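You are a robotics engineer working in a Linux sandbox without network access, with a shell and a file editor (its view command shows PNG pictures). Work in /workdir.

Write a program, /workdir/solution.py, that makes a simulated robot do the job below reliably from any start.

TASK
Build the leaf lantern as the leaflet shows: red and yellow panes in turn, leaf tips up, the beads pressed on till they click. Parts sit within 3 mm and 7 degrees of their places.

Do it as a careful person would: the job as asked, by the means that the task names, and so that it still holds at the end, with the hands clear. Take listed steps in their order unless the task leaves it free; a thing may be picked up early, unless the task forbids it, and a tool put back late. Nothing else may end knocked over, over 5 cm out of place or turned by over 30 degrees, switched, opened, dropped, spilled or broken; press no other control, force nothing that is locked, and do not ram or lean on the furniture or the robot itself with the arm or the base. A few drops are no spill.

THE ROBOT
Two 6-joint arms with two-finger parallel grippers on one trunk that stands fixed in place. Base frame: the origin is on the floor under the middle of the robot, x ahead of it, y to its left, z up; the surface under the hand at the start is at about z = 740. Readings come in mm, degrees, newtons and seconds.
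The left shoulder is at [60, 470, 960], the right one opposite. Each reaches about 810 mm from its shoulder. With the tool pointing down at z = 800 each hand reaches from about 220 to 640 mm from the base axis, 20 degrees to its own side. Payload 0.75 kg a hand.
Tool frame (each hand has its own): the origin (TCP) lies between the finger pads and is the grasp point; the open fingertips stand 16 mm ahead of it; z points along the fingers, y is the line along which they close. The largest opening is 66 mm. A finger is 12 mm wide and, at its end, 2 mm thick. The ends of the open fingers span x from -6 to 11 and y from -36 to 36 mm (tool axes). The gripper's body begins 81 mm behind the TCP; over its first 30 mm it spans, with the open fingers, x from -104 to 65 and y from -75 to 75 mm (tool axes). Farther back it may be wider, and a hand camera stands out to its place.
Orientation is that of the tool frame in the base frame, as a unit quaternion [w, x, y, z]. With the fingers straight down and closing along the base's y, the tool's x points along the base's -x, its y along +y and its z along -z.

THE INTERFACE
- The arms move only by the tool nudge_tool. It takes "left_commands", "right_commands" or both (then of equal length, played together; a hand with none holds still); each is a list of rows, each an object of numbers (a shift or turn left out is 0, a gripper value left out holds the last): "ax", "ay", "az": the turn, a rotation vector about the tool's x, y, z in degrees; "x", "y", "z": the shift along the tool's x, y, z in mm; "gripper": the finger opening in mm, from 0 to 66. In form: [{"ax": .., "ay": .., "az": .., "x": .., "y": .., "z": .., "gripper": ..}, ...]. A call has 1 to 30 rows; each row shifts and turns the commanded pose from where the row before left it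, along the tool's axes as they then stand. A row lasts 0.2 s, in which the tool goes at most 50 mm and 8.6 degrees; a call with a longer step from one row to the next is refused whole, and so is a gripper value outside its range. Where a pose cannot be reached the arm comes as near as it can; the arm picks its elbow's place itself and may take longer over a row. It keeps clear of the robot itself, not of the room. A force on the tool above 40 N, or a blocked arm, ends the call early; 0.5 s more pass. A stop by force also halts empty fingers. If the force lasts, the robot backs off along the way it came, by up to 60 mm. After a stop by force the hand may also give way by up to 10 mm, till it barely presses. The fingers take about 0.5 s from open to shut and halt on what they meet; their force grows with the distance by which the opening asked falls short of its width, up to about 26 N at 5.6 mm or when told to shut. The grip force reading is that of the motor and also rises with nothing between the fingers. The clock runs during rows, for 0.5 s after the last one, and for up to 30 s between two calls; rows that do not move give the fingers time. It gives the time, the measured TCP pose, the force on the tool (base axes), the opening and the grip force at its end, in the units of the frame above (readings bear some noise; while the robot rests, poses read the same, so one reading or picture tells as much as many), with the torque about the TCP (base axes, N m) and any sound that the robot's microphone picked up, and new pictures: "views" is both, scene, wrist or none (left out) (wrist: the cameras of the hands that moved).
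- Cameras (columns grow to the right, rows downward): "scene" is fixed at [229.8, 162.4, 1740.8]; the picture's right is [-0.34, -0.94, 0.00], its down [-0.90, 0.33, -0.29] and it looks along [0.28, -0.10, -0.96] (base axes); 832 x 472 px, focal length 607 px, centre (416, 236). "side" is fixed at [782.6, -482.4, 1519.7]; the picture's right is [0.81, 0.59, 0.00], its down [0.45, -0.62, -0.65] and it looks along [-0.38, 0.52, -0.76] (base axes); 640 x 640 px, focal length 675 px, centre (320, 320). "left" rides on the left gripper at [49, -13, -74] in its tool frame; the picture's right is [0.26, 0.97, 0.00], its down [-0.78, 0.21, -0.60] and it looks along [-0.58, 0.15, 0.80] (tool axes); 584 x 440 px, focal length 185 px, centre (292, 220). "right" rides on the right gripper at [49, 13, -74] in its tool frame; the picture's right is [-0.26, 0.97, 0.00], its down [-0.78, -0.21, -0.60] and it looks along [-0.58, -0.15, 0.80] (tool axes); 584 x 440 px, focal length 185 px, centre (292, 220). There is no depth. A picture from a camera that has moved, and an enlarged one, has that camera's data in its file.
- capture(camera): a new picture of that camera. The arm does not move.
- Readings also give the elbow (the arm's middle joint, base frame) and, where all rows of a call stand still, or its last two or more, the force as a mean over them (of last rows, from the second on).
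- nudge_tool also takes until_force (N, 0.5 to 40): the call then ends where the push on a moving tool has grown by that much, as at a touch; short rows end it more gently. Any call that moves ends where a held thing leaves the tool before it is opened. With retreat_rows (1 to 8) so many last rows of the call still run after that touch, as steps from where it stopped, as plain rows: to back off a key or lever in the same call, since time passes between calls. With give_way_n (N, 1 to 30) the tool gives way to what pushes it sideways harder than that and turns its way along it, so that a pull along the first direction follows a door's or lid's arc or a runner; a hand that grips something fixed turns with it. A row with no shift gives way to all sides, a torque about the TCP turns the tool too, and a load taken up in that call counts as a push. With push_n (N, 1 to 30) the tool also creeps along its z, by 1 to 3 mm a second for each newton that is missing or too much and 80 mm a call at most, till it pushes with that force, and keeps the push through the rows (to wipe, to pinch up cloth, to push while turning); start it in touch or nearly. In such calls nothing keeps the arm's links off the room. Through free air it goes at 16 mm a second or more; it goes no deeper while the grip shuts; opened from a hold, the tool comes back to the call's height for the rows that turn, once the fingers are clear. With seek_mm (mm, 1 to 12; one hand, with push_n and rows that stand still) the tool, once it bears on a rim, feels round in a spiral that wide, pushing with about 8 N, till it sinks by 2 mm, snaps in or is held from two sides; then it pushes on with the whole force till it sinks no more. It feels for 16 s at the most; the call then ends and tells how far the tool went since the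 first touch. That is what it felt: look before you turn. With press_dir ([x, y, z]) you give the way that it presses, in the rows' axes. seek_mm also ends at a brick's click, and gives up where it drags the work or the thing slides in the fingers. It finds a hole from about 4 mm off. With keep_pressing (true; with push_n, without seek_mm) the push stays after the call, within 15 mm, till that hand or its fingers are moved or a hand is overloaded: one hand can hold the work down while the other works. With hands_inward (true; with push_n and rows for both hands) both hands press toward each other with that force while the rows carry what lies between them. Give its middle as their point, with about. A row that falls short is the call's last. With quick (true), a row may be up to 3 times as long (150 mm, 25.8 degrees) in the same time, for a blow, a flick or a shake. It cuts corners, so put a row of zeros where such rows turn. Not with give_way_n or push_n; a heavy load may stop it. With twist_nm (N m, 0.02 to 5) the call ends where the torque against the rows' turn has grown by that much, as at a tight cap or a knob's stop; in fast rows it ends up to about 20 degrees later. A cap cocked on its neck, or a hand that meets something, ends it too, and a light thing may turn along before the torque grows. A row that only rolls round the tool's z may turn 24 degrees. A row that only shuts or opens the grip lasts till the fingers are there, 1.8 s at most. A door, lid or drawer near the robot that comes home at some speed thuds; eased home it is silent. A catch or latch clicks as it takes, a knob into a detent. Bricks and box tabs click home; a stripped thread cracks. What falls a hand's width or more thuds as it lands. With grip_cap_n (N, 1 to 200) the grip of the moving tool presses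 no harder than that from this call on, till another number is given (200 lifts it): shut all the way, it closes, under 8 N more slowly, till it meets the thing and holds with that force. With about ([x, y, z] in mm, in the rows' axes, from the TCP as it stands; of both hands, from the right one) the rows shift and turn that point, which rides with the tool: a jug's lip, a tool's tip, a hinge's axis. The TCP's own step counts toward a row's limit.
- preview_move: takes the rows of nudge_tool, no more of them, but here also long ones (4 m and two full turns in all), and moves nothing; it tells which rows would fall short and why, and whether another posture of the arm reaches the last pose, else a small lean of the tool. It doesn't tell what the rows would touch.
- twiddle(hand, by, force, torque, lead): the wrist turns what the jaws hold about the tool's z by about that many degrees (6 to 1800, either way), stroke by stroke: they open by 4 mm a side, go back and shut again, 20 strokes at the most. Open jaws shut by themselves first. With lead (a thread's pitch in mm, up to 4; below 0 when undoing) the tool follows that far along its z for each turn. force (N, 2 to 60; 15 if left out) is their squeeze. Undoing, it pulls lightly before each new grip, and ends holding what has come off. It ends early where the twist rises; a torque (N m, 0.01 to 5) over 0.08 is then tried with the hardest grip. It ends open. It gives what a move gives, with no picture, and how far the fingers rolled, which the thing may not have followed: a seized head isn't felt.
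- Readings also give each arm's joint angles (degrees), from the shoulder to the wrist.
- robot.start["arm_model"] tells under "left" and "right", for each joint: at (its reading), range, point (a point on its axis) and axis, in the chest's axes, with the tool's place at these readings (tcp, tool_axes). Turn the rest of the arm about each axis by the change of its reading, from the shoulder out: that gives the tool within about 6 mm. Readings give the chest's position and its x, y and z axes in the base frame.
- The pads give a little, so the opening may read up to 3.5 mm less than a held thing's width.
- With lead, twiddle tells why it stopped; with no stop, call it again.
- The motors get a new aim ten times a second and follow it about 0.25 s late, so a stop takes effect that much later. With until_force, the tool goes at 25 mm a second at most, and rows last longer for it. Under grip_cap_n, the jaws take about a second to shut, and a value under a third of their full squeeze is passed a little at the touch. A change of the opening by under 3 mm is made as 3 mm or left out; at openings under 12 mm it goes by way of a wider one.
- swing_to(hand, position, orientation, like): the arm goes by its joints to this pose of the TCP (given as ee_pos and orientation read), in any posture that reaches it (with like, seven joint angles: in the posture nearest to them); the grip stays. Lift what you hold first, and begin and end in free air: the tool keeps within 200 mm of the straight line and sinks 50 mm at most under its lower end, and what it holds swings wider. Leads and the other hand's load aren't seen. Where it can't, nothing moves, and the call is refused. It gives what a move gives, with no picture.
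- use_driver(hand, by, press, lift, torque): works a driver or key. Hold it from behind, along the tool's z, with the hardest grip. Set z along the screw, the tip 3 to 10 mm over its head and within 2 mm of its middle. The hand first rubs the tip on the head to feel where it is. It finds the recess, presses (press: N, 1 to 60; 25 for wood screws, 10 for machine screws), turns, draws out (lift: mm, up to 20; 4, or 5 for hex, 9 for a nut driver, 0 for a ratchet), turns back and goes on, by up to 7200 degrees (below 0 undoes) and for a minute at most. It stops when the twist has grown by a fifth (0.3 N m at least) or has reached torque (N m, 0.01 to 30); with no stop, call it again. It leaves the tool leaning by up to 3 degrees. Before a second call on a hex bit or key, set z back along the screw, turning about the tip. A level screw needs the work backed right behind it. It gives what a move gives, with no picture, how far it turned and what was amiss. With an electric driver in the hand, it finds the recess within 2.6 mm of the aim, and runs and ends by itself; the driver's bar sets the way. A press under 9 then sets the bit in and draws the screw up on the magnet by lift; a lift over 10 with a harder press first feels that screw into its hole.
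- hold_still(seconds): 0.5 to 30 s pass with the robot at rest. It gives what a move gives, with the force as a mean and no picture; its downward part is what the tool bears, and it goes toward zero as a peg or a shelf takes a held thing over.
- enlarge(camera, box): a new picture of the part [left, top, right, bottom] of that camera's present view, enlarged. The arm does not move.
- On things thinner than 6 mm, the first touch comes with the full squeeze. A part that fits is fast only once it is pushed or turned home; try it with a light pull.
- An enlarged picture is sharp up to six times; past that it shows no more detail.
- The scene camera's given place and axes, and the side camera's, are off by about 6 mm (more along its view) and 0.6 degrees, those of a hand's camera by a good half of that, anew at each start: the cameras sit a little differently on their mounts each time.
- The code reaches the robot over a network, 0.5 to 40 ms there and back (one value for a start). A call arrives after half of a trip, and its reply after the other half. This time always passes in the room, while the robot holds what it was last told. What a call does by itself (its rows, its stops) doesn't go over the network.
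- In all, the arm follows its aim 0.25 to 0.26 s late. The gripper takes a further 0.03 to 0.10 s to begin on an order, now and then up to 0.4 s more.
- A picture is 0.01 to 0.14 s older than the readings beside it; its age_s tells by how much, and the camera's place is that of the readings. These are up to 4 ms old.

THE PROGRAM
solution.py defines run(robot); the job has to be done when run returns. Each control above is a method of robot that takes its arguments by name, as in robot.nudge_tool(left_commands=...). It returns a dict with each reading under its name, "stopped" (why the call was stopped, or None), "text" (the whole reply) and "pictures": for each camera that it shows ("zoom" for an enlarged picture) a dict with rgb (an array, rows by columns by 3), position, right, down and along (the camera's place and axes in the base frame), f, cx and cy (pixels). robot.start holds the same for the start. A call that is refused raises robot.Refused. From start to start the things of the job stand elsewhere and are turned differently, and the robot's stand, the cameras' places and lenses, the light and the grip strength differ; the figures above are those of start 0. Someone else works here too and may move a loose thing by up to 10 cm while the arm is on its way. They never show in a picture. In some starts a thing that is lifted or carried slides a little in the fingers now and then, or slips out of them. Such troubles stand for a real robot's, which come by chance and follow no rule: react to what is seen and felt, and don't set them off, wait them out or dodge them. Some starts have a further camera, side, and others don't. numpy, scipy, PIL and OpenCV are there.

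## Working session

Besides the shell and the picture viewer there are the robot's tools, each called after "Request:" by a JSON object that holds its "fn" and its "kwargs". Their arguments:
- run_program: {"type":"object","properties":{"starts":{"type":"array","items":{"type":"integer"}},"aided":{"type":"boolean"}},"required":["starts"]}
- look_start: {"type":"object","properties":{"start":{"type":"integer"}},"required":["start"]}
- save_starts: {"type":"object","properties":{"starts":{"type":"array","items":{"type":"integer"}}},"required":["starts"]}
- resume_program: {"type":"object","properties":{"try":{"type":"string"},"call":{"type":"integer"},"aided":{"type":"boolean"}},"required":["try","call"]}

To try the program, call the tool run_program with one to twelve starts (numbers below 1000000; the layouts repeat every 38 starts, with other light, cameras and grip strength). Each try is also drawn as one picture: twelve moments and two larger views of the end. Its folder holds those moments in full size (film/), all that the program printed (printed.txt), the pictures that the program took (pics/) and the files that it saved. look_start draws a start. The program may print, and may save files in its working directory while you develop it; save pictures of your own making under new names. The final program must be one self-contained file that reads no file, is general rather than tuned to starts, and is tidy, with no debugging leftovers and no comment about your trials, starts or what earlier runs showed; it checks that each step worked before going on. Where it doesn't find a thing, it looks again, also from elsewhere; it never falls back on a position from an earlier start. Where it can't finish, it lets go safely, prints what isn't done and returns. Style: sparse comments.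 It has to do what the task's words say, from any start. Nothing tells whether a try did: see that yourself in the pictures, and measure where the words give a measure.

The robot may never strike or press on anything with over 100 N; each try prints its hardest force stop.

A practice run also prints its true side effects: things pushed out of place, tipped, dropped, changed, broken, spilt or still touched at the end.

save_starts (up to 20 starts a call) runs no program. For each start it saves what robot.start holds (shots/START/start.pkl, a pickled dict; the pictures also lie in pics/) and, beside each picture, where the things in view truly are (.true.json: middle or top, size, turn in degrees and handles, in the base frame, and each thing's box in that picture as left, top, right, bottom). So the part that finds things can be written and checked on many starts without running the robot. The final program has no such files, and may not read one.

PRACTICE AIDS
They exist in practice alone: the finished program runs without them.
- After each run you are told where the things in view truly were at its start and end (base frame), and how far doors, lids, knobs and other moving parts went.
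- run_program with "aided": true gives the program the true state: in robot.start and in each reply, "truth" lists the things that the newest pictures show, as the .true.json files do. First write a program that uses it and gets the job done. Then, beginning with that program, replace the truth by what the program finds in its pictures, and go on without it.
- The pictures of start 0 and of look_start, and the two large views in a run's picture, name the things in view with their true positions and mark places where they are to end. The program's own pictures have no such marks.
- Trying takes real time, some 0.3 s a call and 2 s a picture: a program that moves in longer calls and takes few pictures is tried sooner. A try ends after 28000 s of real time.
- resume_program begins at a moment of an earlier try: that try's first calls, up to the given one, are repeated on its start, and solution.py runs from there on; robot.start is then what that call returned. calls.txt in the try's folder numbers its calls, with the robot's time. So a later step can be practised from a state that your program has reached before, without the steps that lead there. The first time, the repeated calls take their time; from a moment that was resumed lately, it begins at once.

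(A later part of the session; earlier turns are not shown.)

```bash
cd /workdir; cat src/i_job.py src/z_main.py
```

```text
# ---------------------------------------------------------------- the job

POST_FOOT = BASE_TOP - TENON
SLOTS = {
    LIGHT: [shift(z=BASE_TOP - RECESS)],
    POST: [S @ upright((0, 0, POST_FOOT), 180) for S in SPOKES],
    PANE: [turn(EZ, 30 + 60 * k) @ shift(PIN_RING * math.cos(30 * RAD), 0, BASE_TOP) for k in range(6)],
    ROOF: [shift(z=POST_FOOT + POST_TOP)],
    BEAD: [S @ shift(z=POST_FOOT + POST_TOP + ROOF_THICK) for S in SPOKES],
}
KIT = [(BASE, 1, None), (POST, 6, None), (ROOF, 1, None), (LIGHT, 1, None), (PANE, 3, "red"), (PANE, 3, "yellow"),
       (BEAD, 6, None)]
FIRST_LOOKS = [(330, 130, 175, -20, 0), (330, 130, 170, -95, 0), (350, 150, 170, 50, 0), (440, 50, 175, -25, 25),
               (290, 270, 170, 0, -20), (450, 240, 175, -10, 15)]
NEAR, FAR = (70, 100, 140, 190), (130, 160, 200, 250)


def corners(things):
    return np.concatenate([apply(t.T, t.kind.points) for t in things])


def apart(kind, A, B):
    """How far the corners of a thing lie apart in two poses."""
    return np.linalg.norm(apply(A, kind.points) - apply(like(kind, B, A), kind.points), axis=1).max()


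def like(kind, T, goal):
    """Of the poses that look like T, the nearest to the goal."""
    poses = T @ (turns(6) if kind is BASE else HANDLING[kind].turns)
    return max(poses, key=lambda pose: np.trace(pose[:3, :3].T @ goal[:3, :3]))


def face_on(normal):
    return lambda sight: 6 * (1 - abs(sight @ normal))


class Job:
    def __init__(self, robot):
        self.arms = left, right = Arm(robot, "left"), Arm(robot, "right")
        left.other, right.other, right.heard = right, left, left.heard
        self.bench = self.base = self.lost = self.slot = None
        self.failures, self.costs, self.colours = collections.Counter(), {}, None

    # ------------------------------------------------------------ moving

    def obstacles(self, arm):
        return Obstacles(self.bench.fixed + self.bench.solids(arm.thing) + arm.other.solids())

    def moved(self, arm, done):
        """After a move: is all well with the arm and what it holds?"""
        if arm.thing:
            arm.thing.T = arm.pose @ arm.hold
            if arm.width < arm.held_width - min(4, arm.held_width / 2):
                thing, arm.thing = arm.thing, None
                raise Lost(thing, "slipped out of the fingers")
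        if not done:
            raise Trouble("the %s arm was stopped" % arm.side)

    def line(self, arm, T, **options):
        self.moved(arm, arm.line(T, **options))

    def settle(self, arm, T, tip=(0, 0, 0), tol=(0.6, 1.5, 0.8)):
        off = arm.settle(T, tip, tol)
        self.moved(arm, True)
        return off

    def travel(self, arm, T, opening=None, parking=False):
        if not (parking or arm.other.parked or arm.other.thing):
            self.park(arm.other)
        obstacles, width = self.obstacles(arm), arm.width if opening is None else opening
        widest = max(width, arm.width)
        A, B = way_out(arm, arm.pose, obstacles, arm.width, widest), way_out(arm, T, obstacles, width, widest)
        path = way_between(arm, A, B, obstacles, widest)
        arm.parked = False
        if np.abs(gap(arm.pose, A)).max() > 1:
            self.line(arm, A)
        self.moved(arm, arm.follow(path, grip=opening, pause=1))
        if B is not T:
            self.line(arm, T, pause=1)

    def park(self, arm):
        sign = 1 if arm.side == "left" else -1
        T = pointing((280, sign * 440, 270), -sign * 20)
        if self.bench:
            self.travel(arm, T, None if arm.thing else 66, parking=True)
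        else:
            arm.follow(arm.curved(arm.q, arm.reachable(T)))
        arm.parked = True

    def go_see(self, pts, distances, dislike, busy=()):
        """Bring a free hand to where its camera shows these points, and tell which; None if none gets there."""
        free = [arm for arm in self.arms if not arm.thing]
        busy = list(busy) + [s for arm in self.arms if arm.thing for s in arm.solids()]
        found = vantage(free, Obstacles(self.bench.fixed + self.bench.solids() + busy), pts, distances, dislike)
        if found:
            self.travel(*found, 66)
            return found[0]

    # ------------------------------------------------------------ finding things

    def look(self, arm, *closer):
        """A picture, and enlarged ones of these sets of points."""
        view = arm.capture()
        return [view] + [zoom for pts in closer if (zoom := arm.enlarge(view, pts))]

    def survey(self):
        """Calibrate both arms on the mat's grid, and find the kit."""
        views = []
        for arm in self.arms:
            arm.rest()
        for arm, sign in zip(self.arms, (1, -1)):
            self.park(arm.other)
            if arm.other.locks:
                arm.cal.x[12:18] = arm.other.cal.x[12:18]
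            for x, y, z, yaw, tilt in FIRST_LOOKS:
                arm.follow(arm.curved(arm.q, arm.reachable(pointing((x, sign * y, z), sign * yaw, tilt))), pause=1)
                views.append(arm.capture())
            arm.parked = False
            if arm.locks < 3:
                raise Trouble("the mat's grid was not found")
        views = [v for v in views if v.locked]
        for attempt in range(4):
            self.bench = Bench(views, self.arms[0].trunk())
            self.bench.fixed.append((Solid(block((0, 900), (-900, 900), (0, 135))), np.eye(4)))
            views += self.sweep(self.bench.spread((0.04, 0.25, 0.5, 0.75, 0.92) if attempt else (0.04, 0.85)), views)
            self.bench = Bench(views, self.arms[0].trunk())
            missing = [kind.name for kind in self.find_missing(views) if kind is not BEAD]
            if not missing:
                self.bench.add_holders()
                return
        raise Trouble("not all of the kit was found: " + ", ".join(missing))

    def sweep(self, points, before):
        """A picture of each of these places, from a new side."""
        views = []
        for point in points:
            seen = [unit(w.T[:3, 3] - point) for w in before + views if w.shows(w.project(point))]
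            if arm := self.go_see(point + ring(9), FAR, unlike(seen, 65)):
                views += self.look(arm)
        return views

    def find_missing(self, views):
        """Look in the views for what the kit lacks, and tell which kinds it still lacks."""
        bench, lacking = self.bench, []
        for kind, count, colour in KIT:
            wanted = count - len(bench.all(kind, colour))
            if wanted and len(bench.find(views, kind, wanted, colour)) < wanted:
                lacking.append(kind)
        for base in bench.all(BASE):
            if self.base not in (None, base):
                self.put_lantern(like(BASE, base.T, self.base.T))
                bench.things[bench.things.index(base)] = self.base
            self.base = self.base or base
        return lacking

    def search(self, kind, near=None):
        """Look for missing things of a kind: first round where one was, then all over the bench."""
        for arm in self.arms:
            if arm.thing and not arm.parked:
                self.park(arm)
        rounds = [self.bench.spread(shares) for shares in ((0.04, 0.25), (0.5, 0.75, 0.92), (0, 0.2, 0.4), (0.6, 0.8, 1))]
        if near is not None:
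            rounds.insert(0, (*near[:2], 20) + ring(35, 0, 3))
        views = []
        for points in rounds:
            views += self.sweep(points, views)
            lacking = self.find_missing(views)
            P('  search', kind.name, [k.name for k in lacking]); TR(self.arms[0].robot)  # dev
            if kind not in lacking:
                break
        SHOW('search', views, self.bench.all(kind)[-1:] or [self.base], [])  # dev

    def examine(self, bead):
        """See from close by how a bead lies."""
        views, sights, share = [], [], 0
        for n in range(4):
            arm = self.go_see(bead.middle + ring(6), NEAR, unlike(sights, 48))
            if not arm:
                break
            views.append(self.look(arm, bead.middle + block((-17, 17), (-17, 17), (-14, 14)))[-1])
            sights.append(unit(views[-1].T[:3, 3] - bead.middle))
            if n:
                share, clarity = self.bench.pose_bead(bead, views)
                P('  examine', bead.middle, round(lean(bead.T)), round(share, 2), round(clarity, 2))  # dev
                SHOW('examine', views, [bead], self.bench.solids(bead))  # dev
                if share < 0.3 or clarity > 0.15:
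                    break
        if share < 0.3:
            raise Lost(bead, "is not where it was")
        bead.sure = True

    def locate(self, arm, thing):
        """Look again at a thing that is about to be taken."""
        views, before = self.look(arm, corners([thing])), thing.T
        tilt, yaw = (1.5, 1) if thing.kind is PANE else (0.7, 4)
        if arm.other.thing is thing:
            found = self.bench.refit(thing, views, (2, 2, 2), (2, 2, 2), arm.other.solids())
        else:
            found = self.bench.refit(thing, views, (1.2, 1.2, 0.2), (tilt, tilt, yaw))
            if found.share < (0.4 if thing.kind in (PANE, BEAD) else 0.6):
                wide = self.bench.refit(thing, views, (7, 7, 0.2), (tilt, tilt, 12))
                found = wide if wide.share > found.share + 0.1 else found
        P('  locate', thing.kind.name, gap(before, found.T) / DEG, round(found.share, 2), found.count, views[0].locked)  # dev
        SHOW('locate', views, [Thing(thing.kind, found.T)], self.bench.solids(thing))  # dev
        if found.count > 20 and found.share < 0.28:
            raise Trouble("the offered part was not seen") if arm.other.thing is thing else Lost(thing, "is not where it was")
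        thing.T = found.T
        if apart(thing.kind, before, found.T) > 9:
            raise Trouble("the %s has moved" % thing.kind.name)

    def feel_hold(self, arm, views):
        """Measure how the thing lies in the fingers."""
        thing, tool = arm.thing, arm.pose
        thing.T, pad = tool @ arm.hold, tool @ shift(2, 0, 8)
        blockers = self.bench.solids(thing)
        fall = np.r_[EZ - tool[2, 1] * tool[:3, 1], 0, 0, 0]
        found = fit([thing], views, blockers, pad, doubt((1.2, 0.5, 1.2), (0.7, 2, 1), tool))
        wide = fit([thing], views, blockers, pad, doubt((2.5, 0.5, 2.5), (1, 10, 2), tool) + 20 * np.outer(fall, fall))
        if wide.share > max(found.share + 0.06, 0.4) and wide.count > found.count / 2:
            found = wide
        P('  hold', thing.kind.name, gap(inv(tool) @ pad, inv(tool) @ found.T) / DEG, round(found.share, 2), round(wide.share, 2), found.count, len(views))  # dev
        thing.T = found.T @ inv(pad) @ thing.T
        SHOW('hold', views, [thing], blockers)  # dev
        arm.hold = inv(tool) @ thing.T

    def lantern(self):
        return [t for t in self.bench.things if t is not self.base and t.slot is not None] + [self.base]

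    def put_lantern(self, T):
        move = T @ inv(self.base.T)
        for part in self.lantern():
            part.T = T if part is self.base else move @ part.T

    def feel_lantern(self, views):
        """Measure where the base and the parts on it are."""
        parts, before = self.lantern(), self.base.T
        blockers = self.bench.solids(*parts)
        found = fit(parts, views, blockers, before, doubt((0.6, 0.6, 0.15), (0.03, 0.03, 0.5)))
        if found.share < 0.5:
            wide = fit(parts, views, blockers, before, doubt((6, 6, 0.15), (0.03, 0.03, 5)))
            found = wide if wide.share > found.share + 0.1 else found
        P('  lantern', gap(before, found.T) / DEG, round(found.share, 2), found.count, views[0].locked)  # dev
        if found.count > 40:
            if found.share < 0.2:
                SHOW('nolantern', views, parts, blockers)  # dev
                raise Lost(self.base, "is not where it was")
            self.put_lantern(upright((*found.T[:2, 3], before[2, 3]), heading(found.T)))
        SHOW('lantern', views, parts, blockers)  # dev

    def watch(self, arm, pts, but=None):
        """A close picture of these points at the lantern, its camera's place set right by the lantern itself."""
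        view = self.look(arm, pts)[-1]
        view.mask(arm.other.solids())
        parts = [part for part in self.lantern() if part is not but]
        found = fit(parts, [view], self.bench.solids(*parts), self.base.T, doubt((2.5, 2.5, 1.5), (0.05, 0.05, 0.5)))
        P('  watch', gap(self.base.T, found.T) / DEG, round(found.share, 2), found.count)  # dev
        view.T = self.base.T @ inv(found.T) @ view.T
        return [view] if found.share > 0.3 else []

    # ------------------------------------------------------------ handling

    def take(self, thing, arm, grasp, pose):
        thing.T = like(thing.kind, thing.T, pose)
        giver = arm.other if arm.other.thing is thing else None
        self.travel(arm, thing.T @ grasp.pose @ shift(z=-STAND_OFF), grasp.opening)
        self.locate(arm, thing)
        self.line(arm, thing.T @ grasp.pose @ shift(z=-20), step=12)
        self.settle(arm, thing.T @ grasp.pose @ shift(z=-20), tol=(1.2, 2, 1.5))
        self.locate(arm, thing)
        self.line(arm, thing.T @ grasp.pose, step=8)
        off = self.settle(arm, thing.T @ grasp.pose, tol=(0.8, 1, 1))
        seen = gap(inv(grasp.pose), inv(arm.pose) @ thing.T)
        width = arm.grip(0)
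        P('  grip', arm.side, width, round(off, 2), seen / DEG)  # dev
        if not grasp.width - min(4, grasp.width * 0.7) < width < grasp.width + 2:
            self.let_go(arm, grasp)
            thing.sure = thing.kind is not BEAD
            raise Trouble("the fingers missed the " + thing.kind.name)
        arm.thing, arm.grasp, arm.held_width = thing, grasp, width
        arm.hold = turn(EY, seen[4] / RAD) @ inv(grasp.pose)
        at = apply(inv(thing.T), apply(arm.pose, (2, 0, 8)))
        arm.hold = shift(*((2, 0, 8) - apply(arm.hold, at)) * (1, 0, 1)) @ arm.hold
        lift, thing.sunk = HANDLING[thing.kind].lift + thing.sunk, 0.0
        if giver:
            self.let_go(giver, giver.grasp)
            self.park(giver)
        else:
            self.line(arm, raised(arm.pose, lift), step=8, free=False, pause=1)
        self.feel_hold(arm, self.look(arm, corners([thing])))

    def let_go(self, arm, grasp):
        arm.thing = None
        arm.send([arm.q + arm.bands.lead(arm.q, 0)], pause=3, grip=grasp.opening)
        arm.line(arm.pose @ shift(z=-STAND_OFF), step=12, pause=1)

    def offer(self, thing, arm, grasp, tool):
        self.travel(arm, tool)
        self.feel_hold(arm, self.look(arm, corners([thing])))

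    def rest(self, thing, arm, grasp, pose):
        self.travel(arm, raised(pose, 15) @ inv(arm.hold))
        self.feel_hold(arm, self.look(arm, corners([thing])))
        self.settle(arm, raised(pose, 6) @ inv(arm.hold), tol=(3, 2, 1.5))
        self.line(arm, raised(pose, -0.7) @ inv(arm.hold), step=4, free=False)
        thing.T = shift(*thing.middle[:2] - apply(pose, thing.kind.middle)[:2]) @ pose
< truncated lines 308-312 >
...udge."""
        tools = [raised(pose, h) @ inv(arm.hold) @ shift(z=-back) for h in (0, 45, 90) for back in (0, STAND_OFF)]
        busy = [s for T in tools if (q := arm.reachable(T, 3, 2)) is not None for s in arm.solids(q)]
        if arm.thing.kind is ROOF:
            return self.go_see(apply(pose, ring(75, -25)), (190, 230, 280), unlike([], 25), busy)
        if arm.thing.kind is PANE and arm.grasp.width < PANE_WIDE / 2:
            return self.go_see(apply(pose, block((0,), (-15, 15), (112, 130, 150))), FAR, face_on(pose[:3, 0]), busy)

    def fit(self, thing, arm, grasp, pose):
        kind, handling = thing.kind, HANDLING[thing.kind]
        place, foot = inv(self.base.T) @ pose, kind.points[kind.points[:, 2] < 1]

        def tool(height, aside=(0, 0)):
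            return shift(*aside, height) @ self.base.T @ place @ inv(arm.hold)

        def measure():
            low = apply(thing.T, kind.points[kind.points[:, 2] < 25])
            views = self.look(arm, np.r_[low, low - (0, 0, 15)])
            if kind is not ROOF:
                self.feel_lantern(views)
            elif watcher:
                self.feel_lantern(self.look(watcher, corners(self.lantern())))
            if kind is PANE and watcher:
                views += self.watch(watcher, np.r_[corners([thing]), apply(pose, block((-10, 10), (-42, 42), (40, 108)))])
            self.feel_hold(arm, views)
            TR(arm.robot)  # dev

        error = lambda: gap(self.base.T @ place, arm.pose @ arm.hold) / DEG  # dev
        self.travel(arm, tool(handling.clear + 5))
        watcher = self.post_watcher(arm, pose)
        measure()
        self.settle(arm, tool(handling.clear), arm.hold[:3, 3], (1, 2, 1))
        probe, aside = min(handling.entry, 8), np.zeros(2)
        arm.heard.clear()
        for attempt in range(8):
            self.line(arm, tool(handling.entry + 4, aside), step=6)
            measure()
            off = self.settle(arm, tool(handling.entry + 3, aside), arm.hold[:3, 3], (0.45, 1.2, 0.7))
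            P('  hover', error(), round(off, 2))  # dev
            self.line(arm, tool(handling.entry - probe, aside), step=4, free=False, pause=1)
            P('  probe', error(), arm.force)  # dev
            measure()
            P('  seen', error())  # dev
            miss = apply(thing.T, foot) - apply(self.base.T @ place, foot)
            entered = miss[:, 2].max() < handling.entry - probe / 2 + 0.5 and np.linalg.norm(miss[:, :2].mean(0)) < 3.5
            if entered or arm.clicked():
                seat = seating(arm, arm.held(3), kind, self.base.T @ place, Obstacles(self.bench.fixed + self.bench.solids(thing)))
                break
            aside = ring(0.5 + attempt * 0.12, 0, 1, 137 * attempt)[0, :2] * (attempt > 0)
        else:
            seat = None
        if not seat:
            self.line(arm, tool(handling.clear), step=8, free=False)
            raise Trouble("the %s does not go in" % kind.name)
        self.line(arm, tool(seat[1] - 1), step=10, free=False)
        P('  home', error(), arm.force, seat[1])  # dev
        thing.T, thing.slot = self.base.T @ place, self.slot
        self.let_go(arm, grasp)
        thing.fast = kind is not BEAD or arm.clicked()
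        if kind is not BEAD:
            self.check(thing, self.watch(watcher or arm, np.r_[corners([thing]), corners([thing]) + (0, 0, 15)], thing), seat[1])

    def click(self, bead):
        """Press a bead home with the tips of the shut fingers, ever harder till it clicks."""
        obstacles = Obstacles(self.bench.fixed + self.bench.solids(bead))
        ways = [(found[0] + poke.cost + arm.parked + self.failures["click", arm, poke.name], arm, poke, found[1])
                for arm in self.arms for poke in POKES if (found := taking(arm, poke, BEAD, bead.T, obstacles, 20))]
        if not ways or self.failures["click"] > 4:
            raise Defeat("a bead could not be pressed home")
        _, arm, poke, pose = min(ways, key=lambda way: way[0])
        self.failures.update(["click", ("click", arm, poke.name)])
        place, tip = inv(self.base.T) @ pose @ poke.pose, apply(inv(poke.pose), (0, 0, BEAD_HIGH))
        P('click', arm.side, poke.name)  # dev
        self.travel(arm, raised(self.base.T @ place, 20), 0)
        self.feel_lantern(self.look(arm, corners([bead]) - (0, 0, 8)))
        home = self.base.T @ place
        self.line(arm, raised(home, 6), step=6)
        off = self.settle(arm, raised(home, 4), tip, (0.8, 1.5, 2))
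        P('  over', round(off, 2), apply(arm.pose, tip) - apply(home, tip))  # dev
        aside = np.zeros(3)
        for force in (2, 5, 8, 11, 15, 20, 25):
            q = arm.reachable(shift(*aside - 0.2 * force * inward(arm, home)) @ home, 3, 2)
            if q is None or not arm.press(q, apply(home, tip), -EZ * force):
                break
            off = apply(arm.pose, tip) - apply(home, tip)
            P('  press', force, off, arm.force, arm.heard)  # dev
            if arm.clicked() or off[2] < -4:
                break
            aside[:2] -= 0.5 * off[:2]
        SHOW('pressed', self.look(arm, corners([bead])), [bead], []); TR(arm.robot)  # dev
        bead.fast = arm.clicked()
        self.line(arm, raised(home, 20), step=6, free=False, pause=1)
        if not bead.fast:
            self.check(bead, self.watch(arm, corners([bead]) - (0, 0, 8), bead), 0)

    def check(self, part, views, drop):
        """See that a part which was let go sits in its place."""
        kind, sights = part.kind, []
        for more in (True, True, False):
            there = self.bench.refit(part, views, (0.7, 0.7, 0.5), (0.7, 0.7, 1))
            found = self.bench.refit(part, views, (2.5, 2.5, 2.5 + drop / 2), (3, 3, 3))
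            astray = found.share > there.share + 0.08 and apart(kind, part.T, found.T) > 3
            P('  check', gap(part.T, found.T) / DEG, round(there.share, 2), round(found.share, 2), there.count); TR(self.arms[0].robot)  # dev
            if views: SHOW('check', views, [Thing(kind, found.T)], self.bench.solids(part))  # dev
            if there.count > 15 and there.share > 0.4 and not astray:
                return
            pts = apply(part.T, kind.middle + 0.5 * (kind.points - kind.middle))
            if more and (arm := self.go_see(pts, FAR, unlike(sights, 35))):
                views = views + self.watch(arm, corners([part]), part)
                sights.append(unit(arm.pose[:3, 3] - part.middle))
        if there.count > 15 and max(there.share, found.share) < 0.25:
            part.slot = None
            raise Lost(part, "is not in its place")
        if astray:
            part.sunk = max(0, part.T[2, 3] + HANDLING[kind].entry - found.T[2, 3])
            part.T, part.slot = found.T, None
            raise Trouble("the %s is not home" % kind.name)

    # ------------------------------------------------------------ the steps of the leaflet

    def open_slots(self, kind):
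        return sorted(set(range(len(SLOTS[kind]))) - {part.slot for part in self.bench.all(kind) if part.fast})

    def next_slot(self, kind):
        """The open slot that would suffer most from being left to the last, unless its best pane is still hemmed in."""
        def cost(k, others):
            obstacles = Obstacles(self.bench.fixed + self.bench.solids() + [
                s for j in others if j != k for s in Thing(kind, self.base.T @ SLOTS[kind][j]).solids])
            best = 99
            for grasp in sorted(HANDLING[kind].grasps, key=lambda g: g.cost):
                for arm in self.arms if grasp.cost < best else ():
                    best = min(best, (fitting(arm, grasp, kind, self.base.T @ SLOTS[kind][k], obstacles) or [99])[0])
            return best

        @functools.cache
        def regret(k):
            loose = self.loose(kind, k)
            found = loose and self.plan(loose, kind, k)
            return found[2] - self.match(loose, [j for j in slots if j % 2 == k % 2]) if found else 99

        slots = self.open_slots(kind)
        if len(slots) == 1:
            return slots[0]
        order = sorted(slots, key=lambda k: 0.99 * cost(k, ()) - cost(k, slots))
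        for k in order:
            if kind is not PANE or regret(k) < 4:
                return k
        return min(order, key=regret)

    def loose(self, kind, slot):
        things = [t for t in self.bench.all(kind, self.colours[slot] if kind is PANE else None) if t.slot is None]
        return [t for t in things if t.sunk] or things

    def match(self, panes, slots):
        """The least cost of bringing these panes to these slots."""
        return min((sum(self.costs.get(pair, 10) for pair in zip(order, slots)) for order in itertools.permutations(panes)))

    def lay_out(self):
        """Reckon what each pane would cost in each slot, and choose which slots are to be the red ones."""
        panes, bench = self.bench.all(PANE), copy.copy(self.bench)
        for pane, k in itertools.product(panes, range(6)):
            bench.things = [t for t in self.bench.things if t is pane or t not in panes]
            found = best_route(bench, self.arms, {pane: 0}, self.base.T @ SLOTS[PANE][k], collections.Counter())
            self.costs[pane, k] = found[2] if found else 80
        reds, yellows = self.bench.all(PANE, "red"), self.bench.all(PANE, "yellow")
        first = min((0, 1), key=lambda k: self.match(reds, range(k, 6, 2)) + self.match(yellows, range(1 - k, 6, 2)))
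        self.colours = ["red" if k % 2 == first else "yellow" for k in range(6)]

    def plan(self, loose, kind, slot):
        others = [k for k in self.open_slots(PANE) if k != slot and k % 2 == slot % 2]
        things = {thing: self.match([t for t in loose if t is not thing], others) if kind is PANE else 0 for thing in loose}
        return best_route(self.bench, self.arms, things, self.base.T @ SLOTS[kind][slot], self.failures)

    def advance(self, kind):
        """Plan from the present state, and take the plan's first step."""
        if self.lost:
            thing, self.lost = self.lost, None
            self.search(thing.kind, thing.middle)
        for part in self.bench.all(kind):
            if part.slot == self.slot and self.bench.all(BASE):
                return self.click(part)
        loose = self.loose(kind, self.slot)
        if not loose or not self.bench.all(BASE):
            self.failures["search"] += 1
            if self.failures["search"] > 2:
                raise Defeat("a %s was not found" % (BASE if loose else kind).name)
            return self.search(BASE if loose else kind)
        found = self.plan(loose, kind, self.slot)
        if not found:
            for arm in self.arms:
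                if arm.thing:
                    return self.put_down(arm)
            raise Defeat("the hands have no way to fit a " + kind.name)
        thing, steps, cost = found
        P(kind.name, self.slot, 'from', thing.T[:3, 3], round(cost, 1), [(s.verb, s.arm.side[0], s.grasp.name, s.grasp.slack) for s in steps])  # dev
        if not thing.sure:
            return self.examine(thing)
        for step in steps[:2 if steps[0].verb == "offer" else 1]:
            try:
                getattr(self, step.verb)(thing, *step[1:])
            except Lost:
                raise
            except Trouble:
                self.failures[step.verb, step.arm, step.grasp.name] += 1
                raise

    def fill(self, kind):
        """Fit one part of a kind, going on from whatever happens."""
        self.failures.clear()
        self.slot, last = self.next_slot(kind), "too many steps"
        for _ in range(30):
            try:
                self.advance(kind)
            except Trouble as trouble:
                last = str(trouble)
                P('  TROUBLE', last); TR(self.arms[0].robot); checkpoint(self.arms[0].robot, self, 'trouble')  # dev
                if isinstance(trouble, Lost) and trouble.thing in self.bench.things:
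                    self.lost = trouble.thing
                    self.bench.things.remove(self.lost)
            if self.slot not in self.open_slots(kind):
                return
        raise Defeat(last)

    def build(self):
        for kind in SLOTS:
            if kind is PANE:
                self.lay_out()
            if kind is BEAD and len(self.bench.all(BEAD)) < 6:
                self.search(BEAD)
            while self.open_slots(kind):
                self.fill(kind)
                checkpoint(self.arms[0].robot, self, '%s %d' % (kind.name, self.slot))  # dev

    def put_down(self, arm):
        """Set what the arm holds back in its place or on a free part of the mat, upright if that can be done."""
        thing, grasp = arm.thing, arm.held(2)
        obstacles, spots = Obstacles(self.bench.fixed + self.bench.solids(thing)), list(rests(self.bench, self.arms, thing))
        for T in [thing.origin] + spots * (thing.kind not in (POST, PANE)):
            if found := taking(arm, grasp, thing.kind, T, obstacles, 15):
                return self.rest(thing, arm, grasp, found[1])
        pts, ways = np.r_[arm.hand.cloud(grasp.opening).pts, apply(arm.hold, thing.kind.points)], []
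        for spot, yaw, tilt in itertools.product({(*T[:2, 3], 0) for T in spots}, ALL_ROUND, range(-60, 61, 15)):
            tool = pointing(spot, yaw, tilt)
            tool = raised(tool, 2 - apply(tool, pts)[:, 2].min())
            if arm.reachable(tool) is not None and room(arm, raised(tool, 5), obstacles, grasp.opening) > 4:
                ways.append((apply(tool @ arm.hold, thing.kind.middle)[2], tool))
        if not ways:
            raise Defeat("there is no free place for the " + thing.kind.name)
        tool = min(ways, key=lambda way: way[0])[1]
        self.travel(arm, raised(tool, 15))
        self.line(arm, tool, step=4, free=False)
        self.let_go(arm, grasp)
        raise Lost(thing, "was laid aside")

    def finish(self):
        """Empty both hands and take them clear of the work."""
        for arm in sorted(self.arms, key=lambda arm: not arm.thing) * 2:
            try:
                if arm.thing:
                    self.put_down(arm)
                if not arm.parked:
                    self.park(arm)
            except (Trouble, Defeat) as trouble:
                print("While clearing the hands, %s." % trouble)

    def undone(self):
        counts = {kind: len(self.open_slots(kind) if self.bench else SLOTS[kind]) for kind in SLOTS}
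        return ", ".join("%d x %s" % (count, kind.name) for kind, count in counts.items() if count)


def run(robot):
    robot = Counted(robot)  # dev
    job = Job(robot)
    try:
        job.survey()
        checkpoint(robot, job, 'survey')  # dev
        job.build()
    except (Trouble, Defeat, robot.Refused) as problem:
        print("Stopped: %s." % problem)
        P("Stopped: %s." % problem)  # dev
    job.finish()
    TR(robot, 'end'); checkpoint(robot, job, 'end')  # dev
    print("Not fitted: %s." % job.undone() if job.undone() else "The lantern is built.")
```

Request:
{"fn": "run_program", "kwargs": {"starts": [38,46,49,53,40,43,48,51], "aided": true}}

```text
start 38: the program ran to its end; ended at 1066 s after 904 calls; force stops 0; side effects: none; picture: runs/025_start38/film.png
truly, at the start (base frame, mm): lantern base middle [532.0, 90.0, 763.0], turned -90.0 degrees; electric tea light middle [388.0, 157.0, 768.0], turned -38.0 degrees; grooved post middle [542.0, 370.0, 809.0], turned -90.0 degrees; grooved post middle [542.0, 315.0, 809.0], turned -90.0 degrees; grooved post middle [542.0, 260.0, 809.0], turned -90.0 degrees; grooved post middle [622.0, 370.0, 809.0], turned -90.0 degrees; grooved post middle [622.0, 315.0, 809.0], turned -90.0 degrees; grooved post middle [622.0, 260.0, 809.0], turned -90.0 degrees; red leaf pane middle [513.0, -55.0, 793.0], turned -90.0 degrees; yellow leaf pane middle [618.0, -55.0, 793.0], turned -90.0 degrees; red leaf pane middle [513.0, -140.0, 793.0], turned -90.0 degrees; yellow leaf pane middle [618.0, -140.0, 793.0], turned -90.0 degrees; red leaf pane middle [513.0, -225.0, 793.0], turned -90.0 degrees; yellow leaf pane middle [618.0, -225.0, 793.0], turned -90.0 degrees; lantern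 roof middle [394.0, 308.0, 764.0], turned 81.0 degrees; wooden bead middle [578.0, -216.0, 757.0], turned 69.0 degrees
truly, at the end (base frame, mm): lantern base middle [530.0, 91.0, 763.0], turned -90.0 degrees; electric tea light middle [531.0, 91.0, 791.0], turned 22.0 degrees; grooved post middle [585.0, 60.0, 824.0], turned -30.0 degrees; grooved post middle [531.0, 153.0, 824.0], turned -150.0 degrees; grooved post middle [477.0, 121.0, 824.0], turned -90.0 degrees; grooved post middle [531.0, 28.0, 824.0], turned -90.0 degrees; grooved post middle [477.0, 59.0, 824.0], turned -150.0 degrees; grooved post middle [584.0, 122.0, 824.0], turned -90.0 degrees; red leaf pane middle [558.0, 137.0, 822.0], turned -30.0 degrees; yellow leaf pane middle [504.0, 137.0, 822.0], turned 30.0 degrees; red leaf pane middle [477.0, 90.0, 822.0], turned -90.0 degrees; yellow leaf pane middle [505.0, 44.0, 822.0], turned -30.0 degrees; red leaf pane middle [558.0, 45.0, 822.0], turned -150.0 degrees; yellow leaf pane middle [585.0, 90.0, 822.0], turned -90.0 degrees; lantern roof middle [531.0, 91.0, 884.0], turned 151.0 degrees; wooden bead middle [578.0, -216.0, 757.0], turned 69.0 degrees
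Stopped: a bead could not be pressed home.
Not fitted: 6 x bead.

start 46: the program ran to its end; ended at 1412 s after 1282 calls; force stops 0; side effects: none; picture: runs/025_start46/film.png
truly, at the start (base frame, mm): lantern base middle [532.0, -10.0, 763.0], turned -90.0 degrees; electric tea light middle [388.0, -106.0, 768.0], turned -16.0 degrees; grooved post middle [542.0, 270.0, 809.0], turned -90.0 degrees; grooved post middle [542.0, 215.0, 809.0], turned -90.0 degrees; grooved post middle [542.0, 160.0, 809.0], turned -90.0 degrees; grooved post middle [622.0, 270.0, 809.0], turned -90.0 degrees; grooved post middle [622.0, 215.0, 809.0], turned -90.0 degrees; grooved post middle [622.0, 160.0, 809.0], turned -90.0 degrees; red leaf pane middle [513.0, -155.0, 793.0], turned -90.0 degrees; yellow leaf pane middle [618.0, -155.0, 793.0], turned -90.0 degrees; red leaf pane middle [513.0, -240.0, 793.0], turned -90.0 degrees; yellow leaf pane middle [618.0, -240.0, 793.0], turned -90.0 degrees; red leaf pane middle [513.0, -325.0, 793.0], turned -90.0 degrees; yellow leaf pane middle [618.0, -325.0, 793.0], turned -90.0 degrees; lantern roof middle [397.0, 226.0, 764.0], turned -18.0 degrees; wooden bead middle [589.0, -228.0, 757.0], turned 91.0 degrees
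truly, at the end (base frame, mm): lantern base middle [530.0, -9.0, 763.0], turned -91.0 degrees; electric tea light middle [529.0, -8.0, 791.0], turned -2.0 degrees; grooved post middle [529.0, -71.0, 824.0], turned 29.0 degrees; grooved post middle [476.0, 23.0, 824.0], turned -91.0 degrees; grooved post middle [583.0, -41.0, 824.0], turned 91.0 degrees; grooved post middle [584.0, 21.0, 824.0], turned -91.0 degrees; grooved post middle [475.0, -39.0, 824.0], turned -31.0 degrees; grooved post middle [531.0, 53.0, 824.0], turned -151.0 degrees; red leaf pane middle [503.0, 38.0, 822.0], turned -151.0 degrees; yellow leaf pane middle [557.0, 38.0, 822.0], turned -31.0 degrees; red leaf pane middle [502.0, -55.0, 822.0], turned -31.0 degrees; yellow leaf pane middle [475.0, -8.0, 822.0], turned -91.0 degrees; red leaf pane middle [583.0, -10.0, 822.0], turned -91.0 degrees; yellow leaf pane middle [555.0, -56.0, 822.0], turned -151.0 degrees; lantern roof middle [529.0, -9.0, 884.0], turned -151.0 degrees; wooden bead middle [476.0, 23.0, 882.0], turned 157.0 degrees
The lantern is built.

start 49: the program ran to its end; ended at 1107 s after 851 calls; force stops 0; side effects: none; picture: runs/025_start49/film.png
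truly, at the start (base frame, mm): lantern base middle [482.0, 90.0, 763.0], turned -90.0 degrees; electric tea light middle [313.0, 61.0, 768.0], turned -109.0 degrees; grooved post middle [492.0, 370.0, 809.0], turned -90.0 degrees; grooved post middle [492.0, 315.0, 809.0], turned -90.0 degrees; grooved post middle [492.0, 260.0, 809.0], turned -90.0 degrees; grooved post middle [572.0, 370.0, 809.0], turned -90.0 degrees; grooved post middle [572.0, 315.0, 809.0], turned -90.0 degrees; grooved post middle [572.0, 260.0, 809.0], turned -90.0 degrees; red leaf pane middle [463.0, -55.0, 793.0], turned -90.0 degrees; yellow leaf pane middle [568.0, -55.0, 793.0], turned -90.0 degrees; red leaf pane middle [463.0, -140.0, 793.0], turned -90.0 degrees; yellow leaf pane middle [568.0, -140.0, 793.0], turned -90.0 degrees; red leaf pane middle [463.0, -225.0, 793.0], turned -90.0 degrees; yellow leaf pane middle [568.0, -225.0, 793.0], turned -90.0 degrees; lantern roof middle [337.0, 263.0, 764.0], turned 177.0 degrees; wooden bead middle [259.0, -150.0, 748.0], turned -15.0 degrees
truly, at the end (base frame, mm): lantern base middle [482.0, 90.0, 763.0], turned -89.0 degrees; electric tea light middle [483.0, 91.0, 791.0], turned -92.0 degrees; grooved post middle [482.0, 152.0, 824.0], turned -150.0 degrees; grooved post middle [429.0, 58.0, 824.0], turned -150.0 degrees; grooved post middle [428.0, 121.0, 824.0], turned -90.0 degrees; grooved post middle [464.0, -68.0, 807.0], turned 128.0 degrees; grooved post middle [536.0, 122.0, 824.0], turned -87.0 degrees; grooved post middle [483.0, 28.0, 824.0], turned -89.0 degrees; red leaf pane middle [543.0, 91.0, 822.0], turned -74.0 degrees; yellow leaf pane middle [429.0, 90.0, 822.0], turned -90.0 degrees; red leaf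 pane middle [456.0, 43.0, 822.0], turned -29.0 degrees; yellow leaf pane middle [508.0, 137.0, 822.0], turned -30.0 degrees; red leaf pane middle [455.0, 137.0, 822.0], turned -150.0 degrees; yellow leaf pane middle [490.0, 62.0, 794.0], turned -108.0 degrees; lantern roof middle [387.0, -37.0, 767.0], turned 146.0 degrees; wooden bead middle [259.0, -150.0, 748.0], turned -15.0 degrees
Stopped: a base was not found.
Not fitted: 5 x bead.

start 53: the program ran to its end; ended at 1036 s after 697 calls; force stops 0; side effects: none; picture: runs/025_start53/film.png
truly, at the start (base frame, mm): lantern base middle [482.0, 190.0, 763.0], turned -90.0 degrees; electric tea light middle [334.0, 115.0, 768.0], turned 98.0 degrees; grooved post middle [492.0, 470.0, 809.0], turned -90.0 degrees; grooved post middle [492.0, 415.0, 809.0], turned -90.0 degrees; grooved post middle [492.0, 360.0, 809.0], turned -90.0 degrees; grooved post middle [572.0, 470.0, 809.0], turned -90.0 degrees; grooved post middle [572.0, 415.0, 809.0], turned -90.0 degrees; grooved post middle [572.0, 360.0, 809.0], turned -90.0 degrees; red leaf pane middle [463.0, 45.0, 793.0], turned -90.0 degrees; yellow leaf pane middle [568.0, 45.0, 793.0], turned -90.0 degrees; red leaf pane middle [463.0, -40.0, 793.0], turned -90.0 degrees; yellow leaf pane middle [568.0, -40.0, 793.0], turned -90.0 degrees; red leaf pane middle [463.0, -125.0, 793.0], turned -90.0 degrees; yellow leaf pane middle [568.0, -125.0, 793.0], turned -90.0 degrees; lantern roof middle [377.0, 410.0, 764.0], turned -90.0 degrees; wooden bead middle [430.0, -130.0, 757.0], turned 82.0 degrees
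truly, at the end (base frame, mm): lantern base middle [482.0, 190.0, 763.0], turned -90.0 degrees; electric tea light middle [481.0, 191.0, 791.0], turned 112.0 degrees; grooved post middle [428.0, 221.0, 824.0], turned -90.0 degrees; grooved post middle [535.0, 222.0, 824.0], turned -90.0 degrees; grooved post middle [482.0, 128.0, 824.0], turned -90.0 degrees; grooved post middle [536.0, 160.0, 824.0], turned -150.0 degrees; grooved post middle [482.0, 253.0, 824.0], turned -150.0 degrees; grooved post middle [428.0, 159.0, 824.0], turned -150.0 degrees; red leaf pane middle [428.0, 190.0, 822.0], turned -90.0 degrees; yellow leaf pane middle [536.0, 190.0, 822.0], turned -89.0 degrees; red leaf pane middle [508.0, 144.0, 822.0], turned 31.0 degrees; yellow leaf pane middle [455.0, 144.0, 822.0], turned -29.0 degrees; red leaf pane middle [499.0, -219.0, 741.0], turned -176.0 degrees; yellow leaf pane middle [455.0, 237.0, 822.0], turned 30.0 degrees; lantern roof middle [377.0, 410.0, 764.0], turned -90.0 degrees; wooden bead middle [430.0, -130.0, 757.0], turned 82.0 degrees
Stopped: a pane was not found.
Not fitted: 1 x pane, 1 x roof, 6 x bead.

start 40: the program ran to its end; ended at 1905 s after 919 calls; force stops 0; side effects: none; picture: runs/025_start40/film.png
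truly, at the start (base frame, mm): lantern base middle [482.0, 140.0, 763.0], turned -90.0 degrees; electric tea light middle [350.0, 74.0, 768.0], turned -34.0 degrees; grooved post middle [492.0, 420.0, 809.0], turned -90.0 degrees; grooved post middle [492.0, 365.0, 809.0], turned -90.0 degrees; grooved post middle [492.0, 310.0, 809.0], turned -90.0 degrees; grooved post middle [572.0, 420.0, 809.0], turned -90.0 degrees; grooved post middle [572.0, 365.0, 809.0], turned -90.0 degrees; grooved post middle [572.0, 310.0, 809.0], turned -90.0 degrees; red leaf pane middle [463.0, -5.0, 793.0], turned -90.0 degrees; yellow leaf pane middle [568.0, -5.0, 793.0], turned -90.0 degrees; red leaf pane middle [463.0, -90.0, 793.0], turned -90.0 degrees; yellow leaf pane middle [568.0, -90.0, 793.0], turned -90.0 degrees; red leaf pane middle [463.0, -175.0, 793.0], turned -90.0 degrees; yellow leaf pane middle [568.0, -175.0, 793.0], turned -90.0 degrees; lantern roof middle [377.0, 360.0, 764.0], turned -90.0 degrees; wooden bead middle [495.0, -73.0, 757.0], turned -22.0 degrees
truly, at the end (base frame, mm): lantern base middle [439.0, -84.0, 763.0], turned -95.0 degrees; electric tea light middle [439.0, -84.0, 791.0], turned -9.0 degrees; grooved post middle [495.0, -57.0, 824.0], turned 26.0 degrees; grooved post middle [343.0, 122.0, 788.0], turned -35.0 degrees; grooved post middle [490.0, -119.0, 824.0], turned -154.0 degrees; grooved post middle [574.0, 376.0, 748.0], turned -172.0 degrees; grooved post middle [444.0, -22.0, 824.0], turned -35.0 degrees; grooved post middle [557.0, 49.0, 801.0], turned -95.0 degrees; red leaf pane middle [407.0, -218.0, 793.0], turned -95.0 degrees; yellow leaf pane middle [511.0, -226.0, 793.0], turned -95.0 degrees; red leaf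 pane middle [400.0, -301.0, 793.0], turned -95.0 degrees; yellow leaf pane middle [506.0, -365.0, 788.0], turned -95.0 degrees; red leaf pane middle [393.0, -383.0, 793.0], turned -95.0 degrees; yellow leaf pane middle [497.0, -394.0, 793.0], turned -95.0 degrees; lantern roof middle [350.0, 126.0, 764.0], turned -94.0 degrees; wooden bead middle [435.0, -291.0, 757.0], turned -26.0 degrees
Stopped: a post was not found.
Not fitted: 3 x post, 6 x pane, 1 x roof, 6 x bead.

start 43: the program ran to its end; ended at 1301 s after 666 calls; force stops 3, the hardest at 52 N; side effects: none; picture: runs/025_start43/film.png
truly, at the start (base frame, mm): lantern base middle [482.0, -10.0, 763.0], turned -90.0 degrees; electric tea light middle [315.0, -27.0, 768.0], turned -148.0 degrees; grooved post middle [492.0, 270.0, 809.0], turned -90.0 degrees; grooved post middle [492.0, 215.0, 809.0], turned -90.0 degrees; grooved post middle [492.0, 160.0, 809.0], turned -90.0 degrees; grooved post middle [572.0, 270.0, 809.0], turned -90.0 degrees; grooved post middle [572.0, 215.0, 809.0], turned -90.0 degrees; grooved post middle [572.0, 160.0, 809.0], turned -90.0 degrees; red leaf pane middle [463.0, -155.0, 793.0], turned -90.0 degrees; yellow leaf pane middle [568.0, -155.0, 793.0], turned -90.0 degrees; red leaf pane middle [463.0, -240.0, 793.0], turned -90.0 degrees; yellow leaf pane middle [568.0, -240.0, 793.0], turned -90.0 degrees; red leaf pane middle [463.0, -325.0, 793.0], turned -90.0 degrees; yellow leaf pane middle [568.0, -325.0, 793.0], turned -90.0 degrees; lantern roof middle [377.0, 210.0, 764.0], turned -90.0 degrees; wooden bead middle [311.0, -324.0, 757.0], turned -146.0 degrees
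truly, at the end (base frame, mm): lantern base middle [449.0, 16.0, 763.0], turned -86.0 degrees; electric tea light middle [449.0, 16.0, 791.0], turned -159.0 degrees; grooved post middle [505.0, -11.0, 824.0], turned 94.0 degrees; grooved post middle [402.0, 288.0, 757.0], turned 118.0 degrees; grooved post middle [272.0, 138.0, 757.0], turned -73.0 degrees; grooved post middle [500.0, 51.0, 824.0], turned -86.0 degrees; grooved post middle [398.0, -19.0, 824.0], turned -146.0 degrees; grooved post middle [454.0, -46.0, 824.0], turned 155.0 degrees; red leaf pane middle [439.0, -129.0, 793.0], turned -86.0 degrees; yellow leaf pane middle [549.0, -121.0, 793.0], turned -86.0 degrees; red leaf pane middle [451.0, -214.0, 793.0], turned -86.0 degrees; yellow leaf pane middle [555.0, -206.0, 793.0], turned -86.0 degrees; red leaf pane middle [457.0, -299.0, 793.0], turned -86.0 degrees; yellow leaf pane middle [559.0, -291.0, 793.0], turned -86.0 degrees; lantern roof middle [328.0, 228.0, 764.0], turned -86.0 degrees; wooden bead middle [305.0, -311.0, 757.0], turned -142.0 degrees
Stopped: a post was not found.
Not fitted: 2 x post, 6 x pane, 1 x roof, 6 x bead.

start 48: the program ran to its end; ended at 1344 s after 1145 calls; force stops 0; side effects: none; picture: runs/025_start48/film.png
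truly, at the start (base frame, mm): lantern base middle [482.0, 140.0, 763.0], turned -90.0 degrees; electric tea light middle [315.0, 89.0, 768.0], turned 75.0 degrees; grooved post middle [492.0, 420.0, 809.0], turned -90.0 degrees; grooved post middle [492.0, 365.0, 809.0], turned -90.0 degrees; grooved post middle [492.0, 310.0, 809.0], turned -90.0 degrees; grooved post middle [572.0, 420.0, 809.0], turned -90.0 degrees; grooved post middle [572.0, 365.0, 809.0], turned -90.0 degrees; grooved post middle [572.0, 310.0, 809.0], turned -90.0 degrees; red leaf pane middle [463.0, -5.0, 793.0], turned -90.0 degrees; yellow leaf pane middle [568.0, -5.0, 793.0], turned -90.0 degrees; red leaf pane middle [463.0, -90.0, 793.0], turned -90.0 degrees; yellow leaf pane middle [568.0, -90.0, 793.0], turned -90.0 degrees; red leaf pane middle [463.0, -175.0, 793.0], turned -90.0 degrees; yellow leaf pane middle [568.0, -175.0, 793.0], turned -90.0 degrees; lantern roof middle [391.0, 358.0, 764.0], turned -90.0 degrees; wooden bead middle [303.0, -21.0, 757.0], turned 45.0 degrees
truly, at the end (base frame, mm): lantern base middle [483.0, 140.0, 763.0], turned -90.0 degrees; grooved post middle [536.0, 171.0, 824.0], turned -90.0 degrees; grooved post middle [429.0, 171.0, 824.0], turned -90.0 degrees; grooved post middle [429.0, 108.0, 824.0], turned -150.0 degrees; grooved post middle [536.0, 109.0, 824.0], turned -150.0 degrees; grooved post middle [483.0, 202.0, 824.0], turned -150.0 degrees; grooved post middle [483.0, 77.0, 824.0], turned -90.0 degrees; red leaf pane middle [536.0, 140.0, 822.0], turned -90.0 degrees; yellow leaf pane middle [510.0, 186.0, 822.0], turned -30.0 degrees; red leaf pane middle [456.0, 186.0, 822.0], turned -150.0 degrees; yellow leaf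 pane middle [429.0, 140.0, 822.0], turned -90.0 degrees; red leaf pane middle [456.0, 93.0, 822.0], turned -30.0 degrees; yellow leaf pane middle [510.0, 93.0, 822.0], turned -150.0 degrees; lantern roof middle [483.0, 139.0, 883.0], turned -90.0 degrees; wooden bead middle [536.0, 171.0, 882.0], turned 76.0 degrees; wooden bead middle [536.0, 109.0, 882.0], turned 4.0 degrees
The lantern is built.

start 51: the program ran to its end; ended at 1067 s after 893 calls; force stops 0; side effects: none; picture: runs/025_start51/film.png
truly, at the start (base frame, mm): lantern base middle [432.0, -10.0, 763.0], turned -90.0 degrees; electric tea light middle [302.0, -106.0, 768.0], turned -17.0 degrees; grooved post middle [442.0, 270.0, 809.0], turned -90.0 degrees; grooved post middle [442.0, 215.0, 809.0], turned -90.0 degrees; grooved post middle [442.0, 160.0, 809.0], turned -90.0 degrees; grooved post middle [522.0, 270.0, 809.0], turned -90.0 degrees; grooved post middle [522.0, 215.0, 809.0], turned -90.0 degrees; grooved post middle [522.0, 160.0, 809.0], turned -90.0 degrees; red leaf pane middle [413.0, -155.0, 793.0], turned -90.0 degrees; yellow leaf pane middle [518.0, -155.0, 793.0], turned -90.0 degrees; red leaf pane middle [413.0, -240.0, 793.0], turned -90.0 degrees; yellow leaf pane middle [518.0, -240.0, 793.0], turned -90.0 degrees; red leaf pane middle [413.0, -325.0, 793.0], turned -90.0 degrees; yellow leaf pane middle [518.0, -325.0, 793.0], turned -90.0 degrees; lantern roof middle [284.0, 185.0, 764.0], turned -121.0 degrees; wooden bead middle [548.0, -314.0, 757.0], turned -11.0 degrees
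truly, at the end (base frame, mm): lantern base middle [432.0, -10.0, 763.0], turned -90.0 degrees; electric tea light middle [432.0, -9.0, 791.0], turned -3.0 degrees; grooved post middle [378.0, 21.0, 824.0], turned -90.0 degrees; grooved post middle [486.0, -41.0, 824.0], turned -150.0 degrees; grooved post middle [486.0, 21.0, 824.0], turned -90.0 degrees; grooved post middle [432.0, 52.0, 824.0], turned -150.0 degrees; grooved post middle [432.0, -72.0, 824.0], turned -90.0 degrees; grooved post middle [378.0, -41.0, 824.0], turned -150.0 degrees; red leaf pane middle [406.0, 37.0, 822.0], turned -150.0 degrees; yellow leaf pane middle [459.0, 36.0, 822.0], turned -30.0 degrees; red leaf pane middle [406.0, -56.0, 822.0], turned 150.0 degrees; yellow leaf pane middle [459.0, -57.0, 822.0], turned -150.0 degrees; red leaf pane middle [486.0, -11.0, 822.0], turned 90.0 degrees; yellow leaf pane middle [379.0, -10.0, 822.0], turned 90.0 degrees; lantern roof middle [432.0, -10.0, 884.0], turned -30.0 degrees; wooden bead middle [486.0, -41.0, 883.0], turned -29.0 degrees
Stopped: a bead could not be pressed home.
Not fitted: 5 x bead.
```

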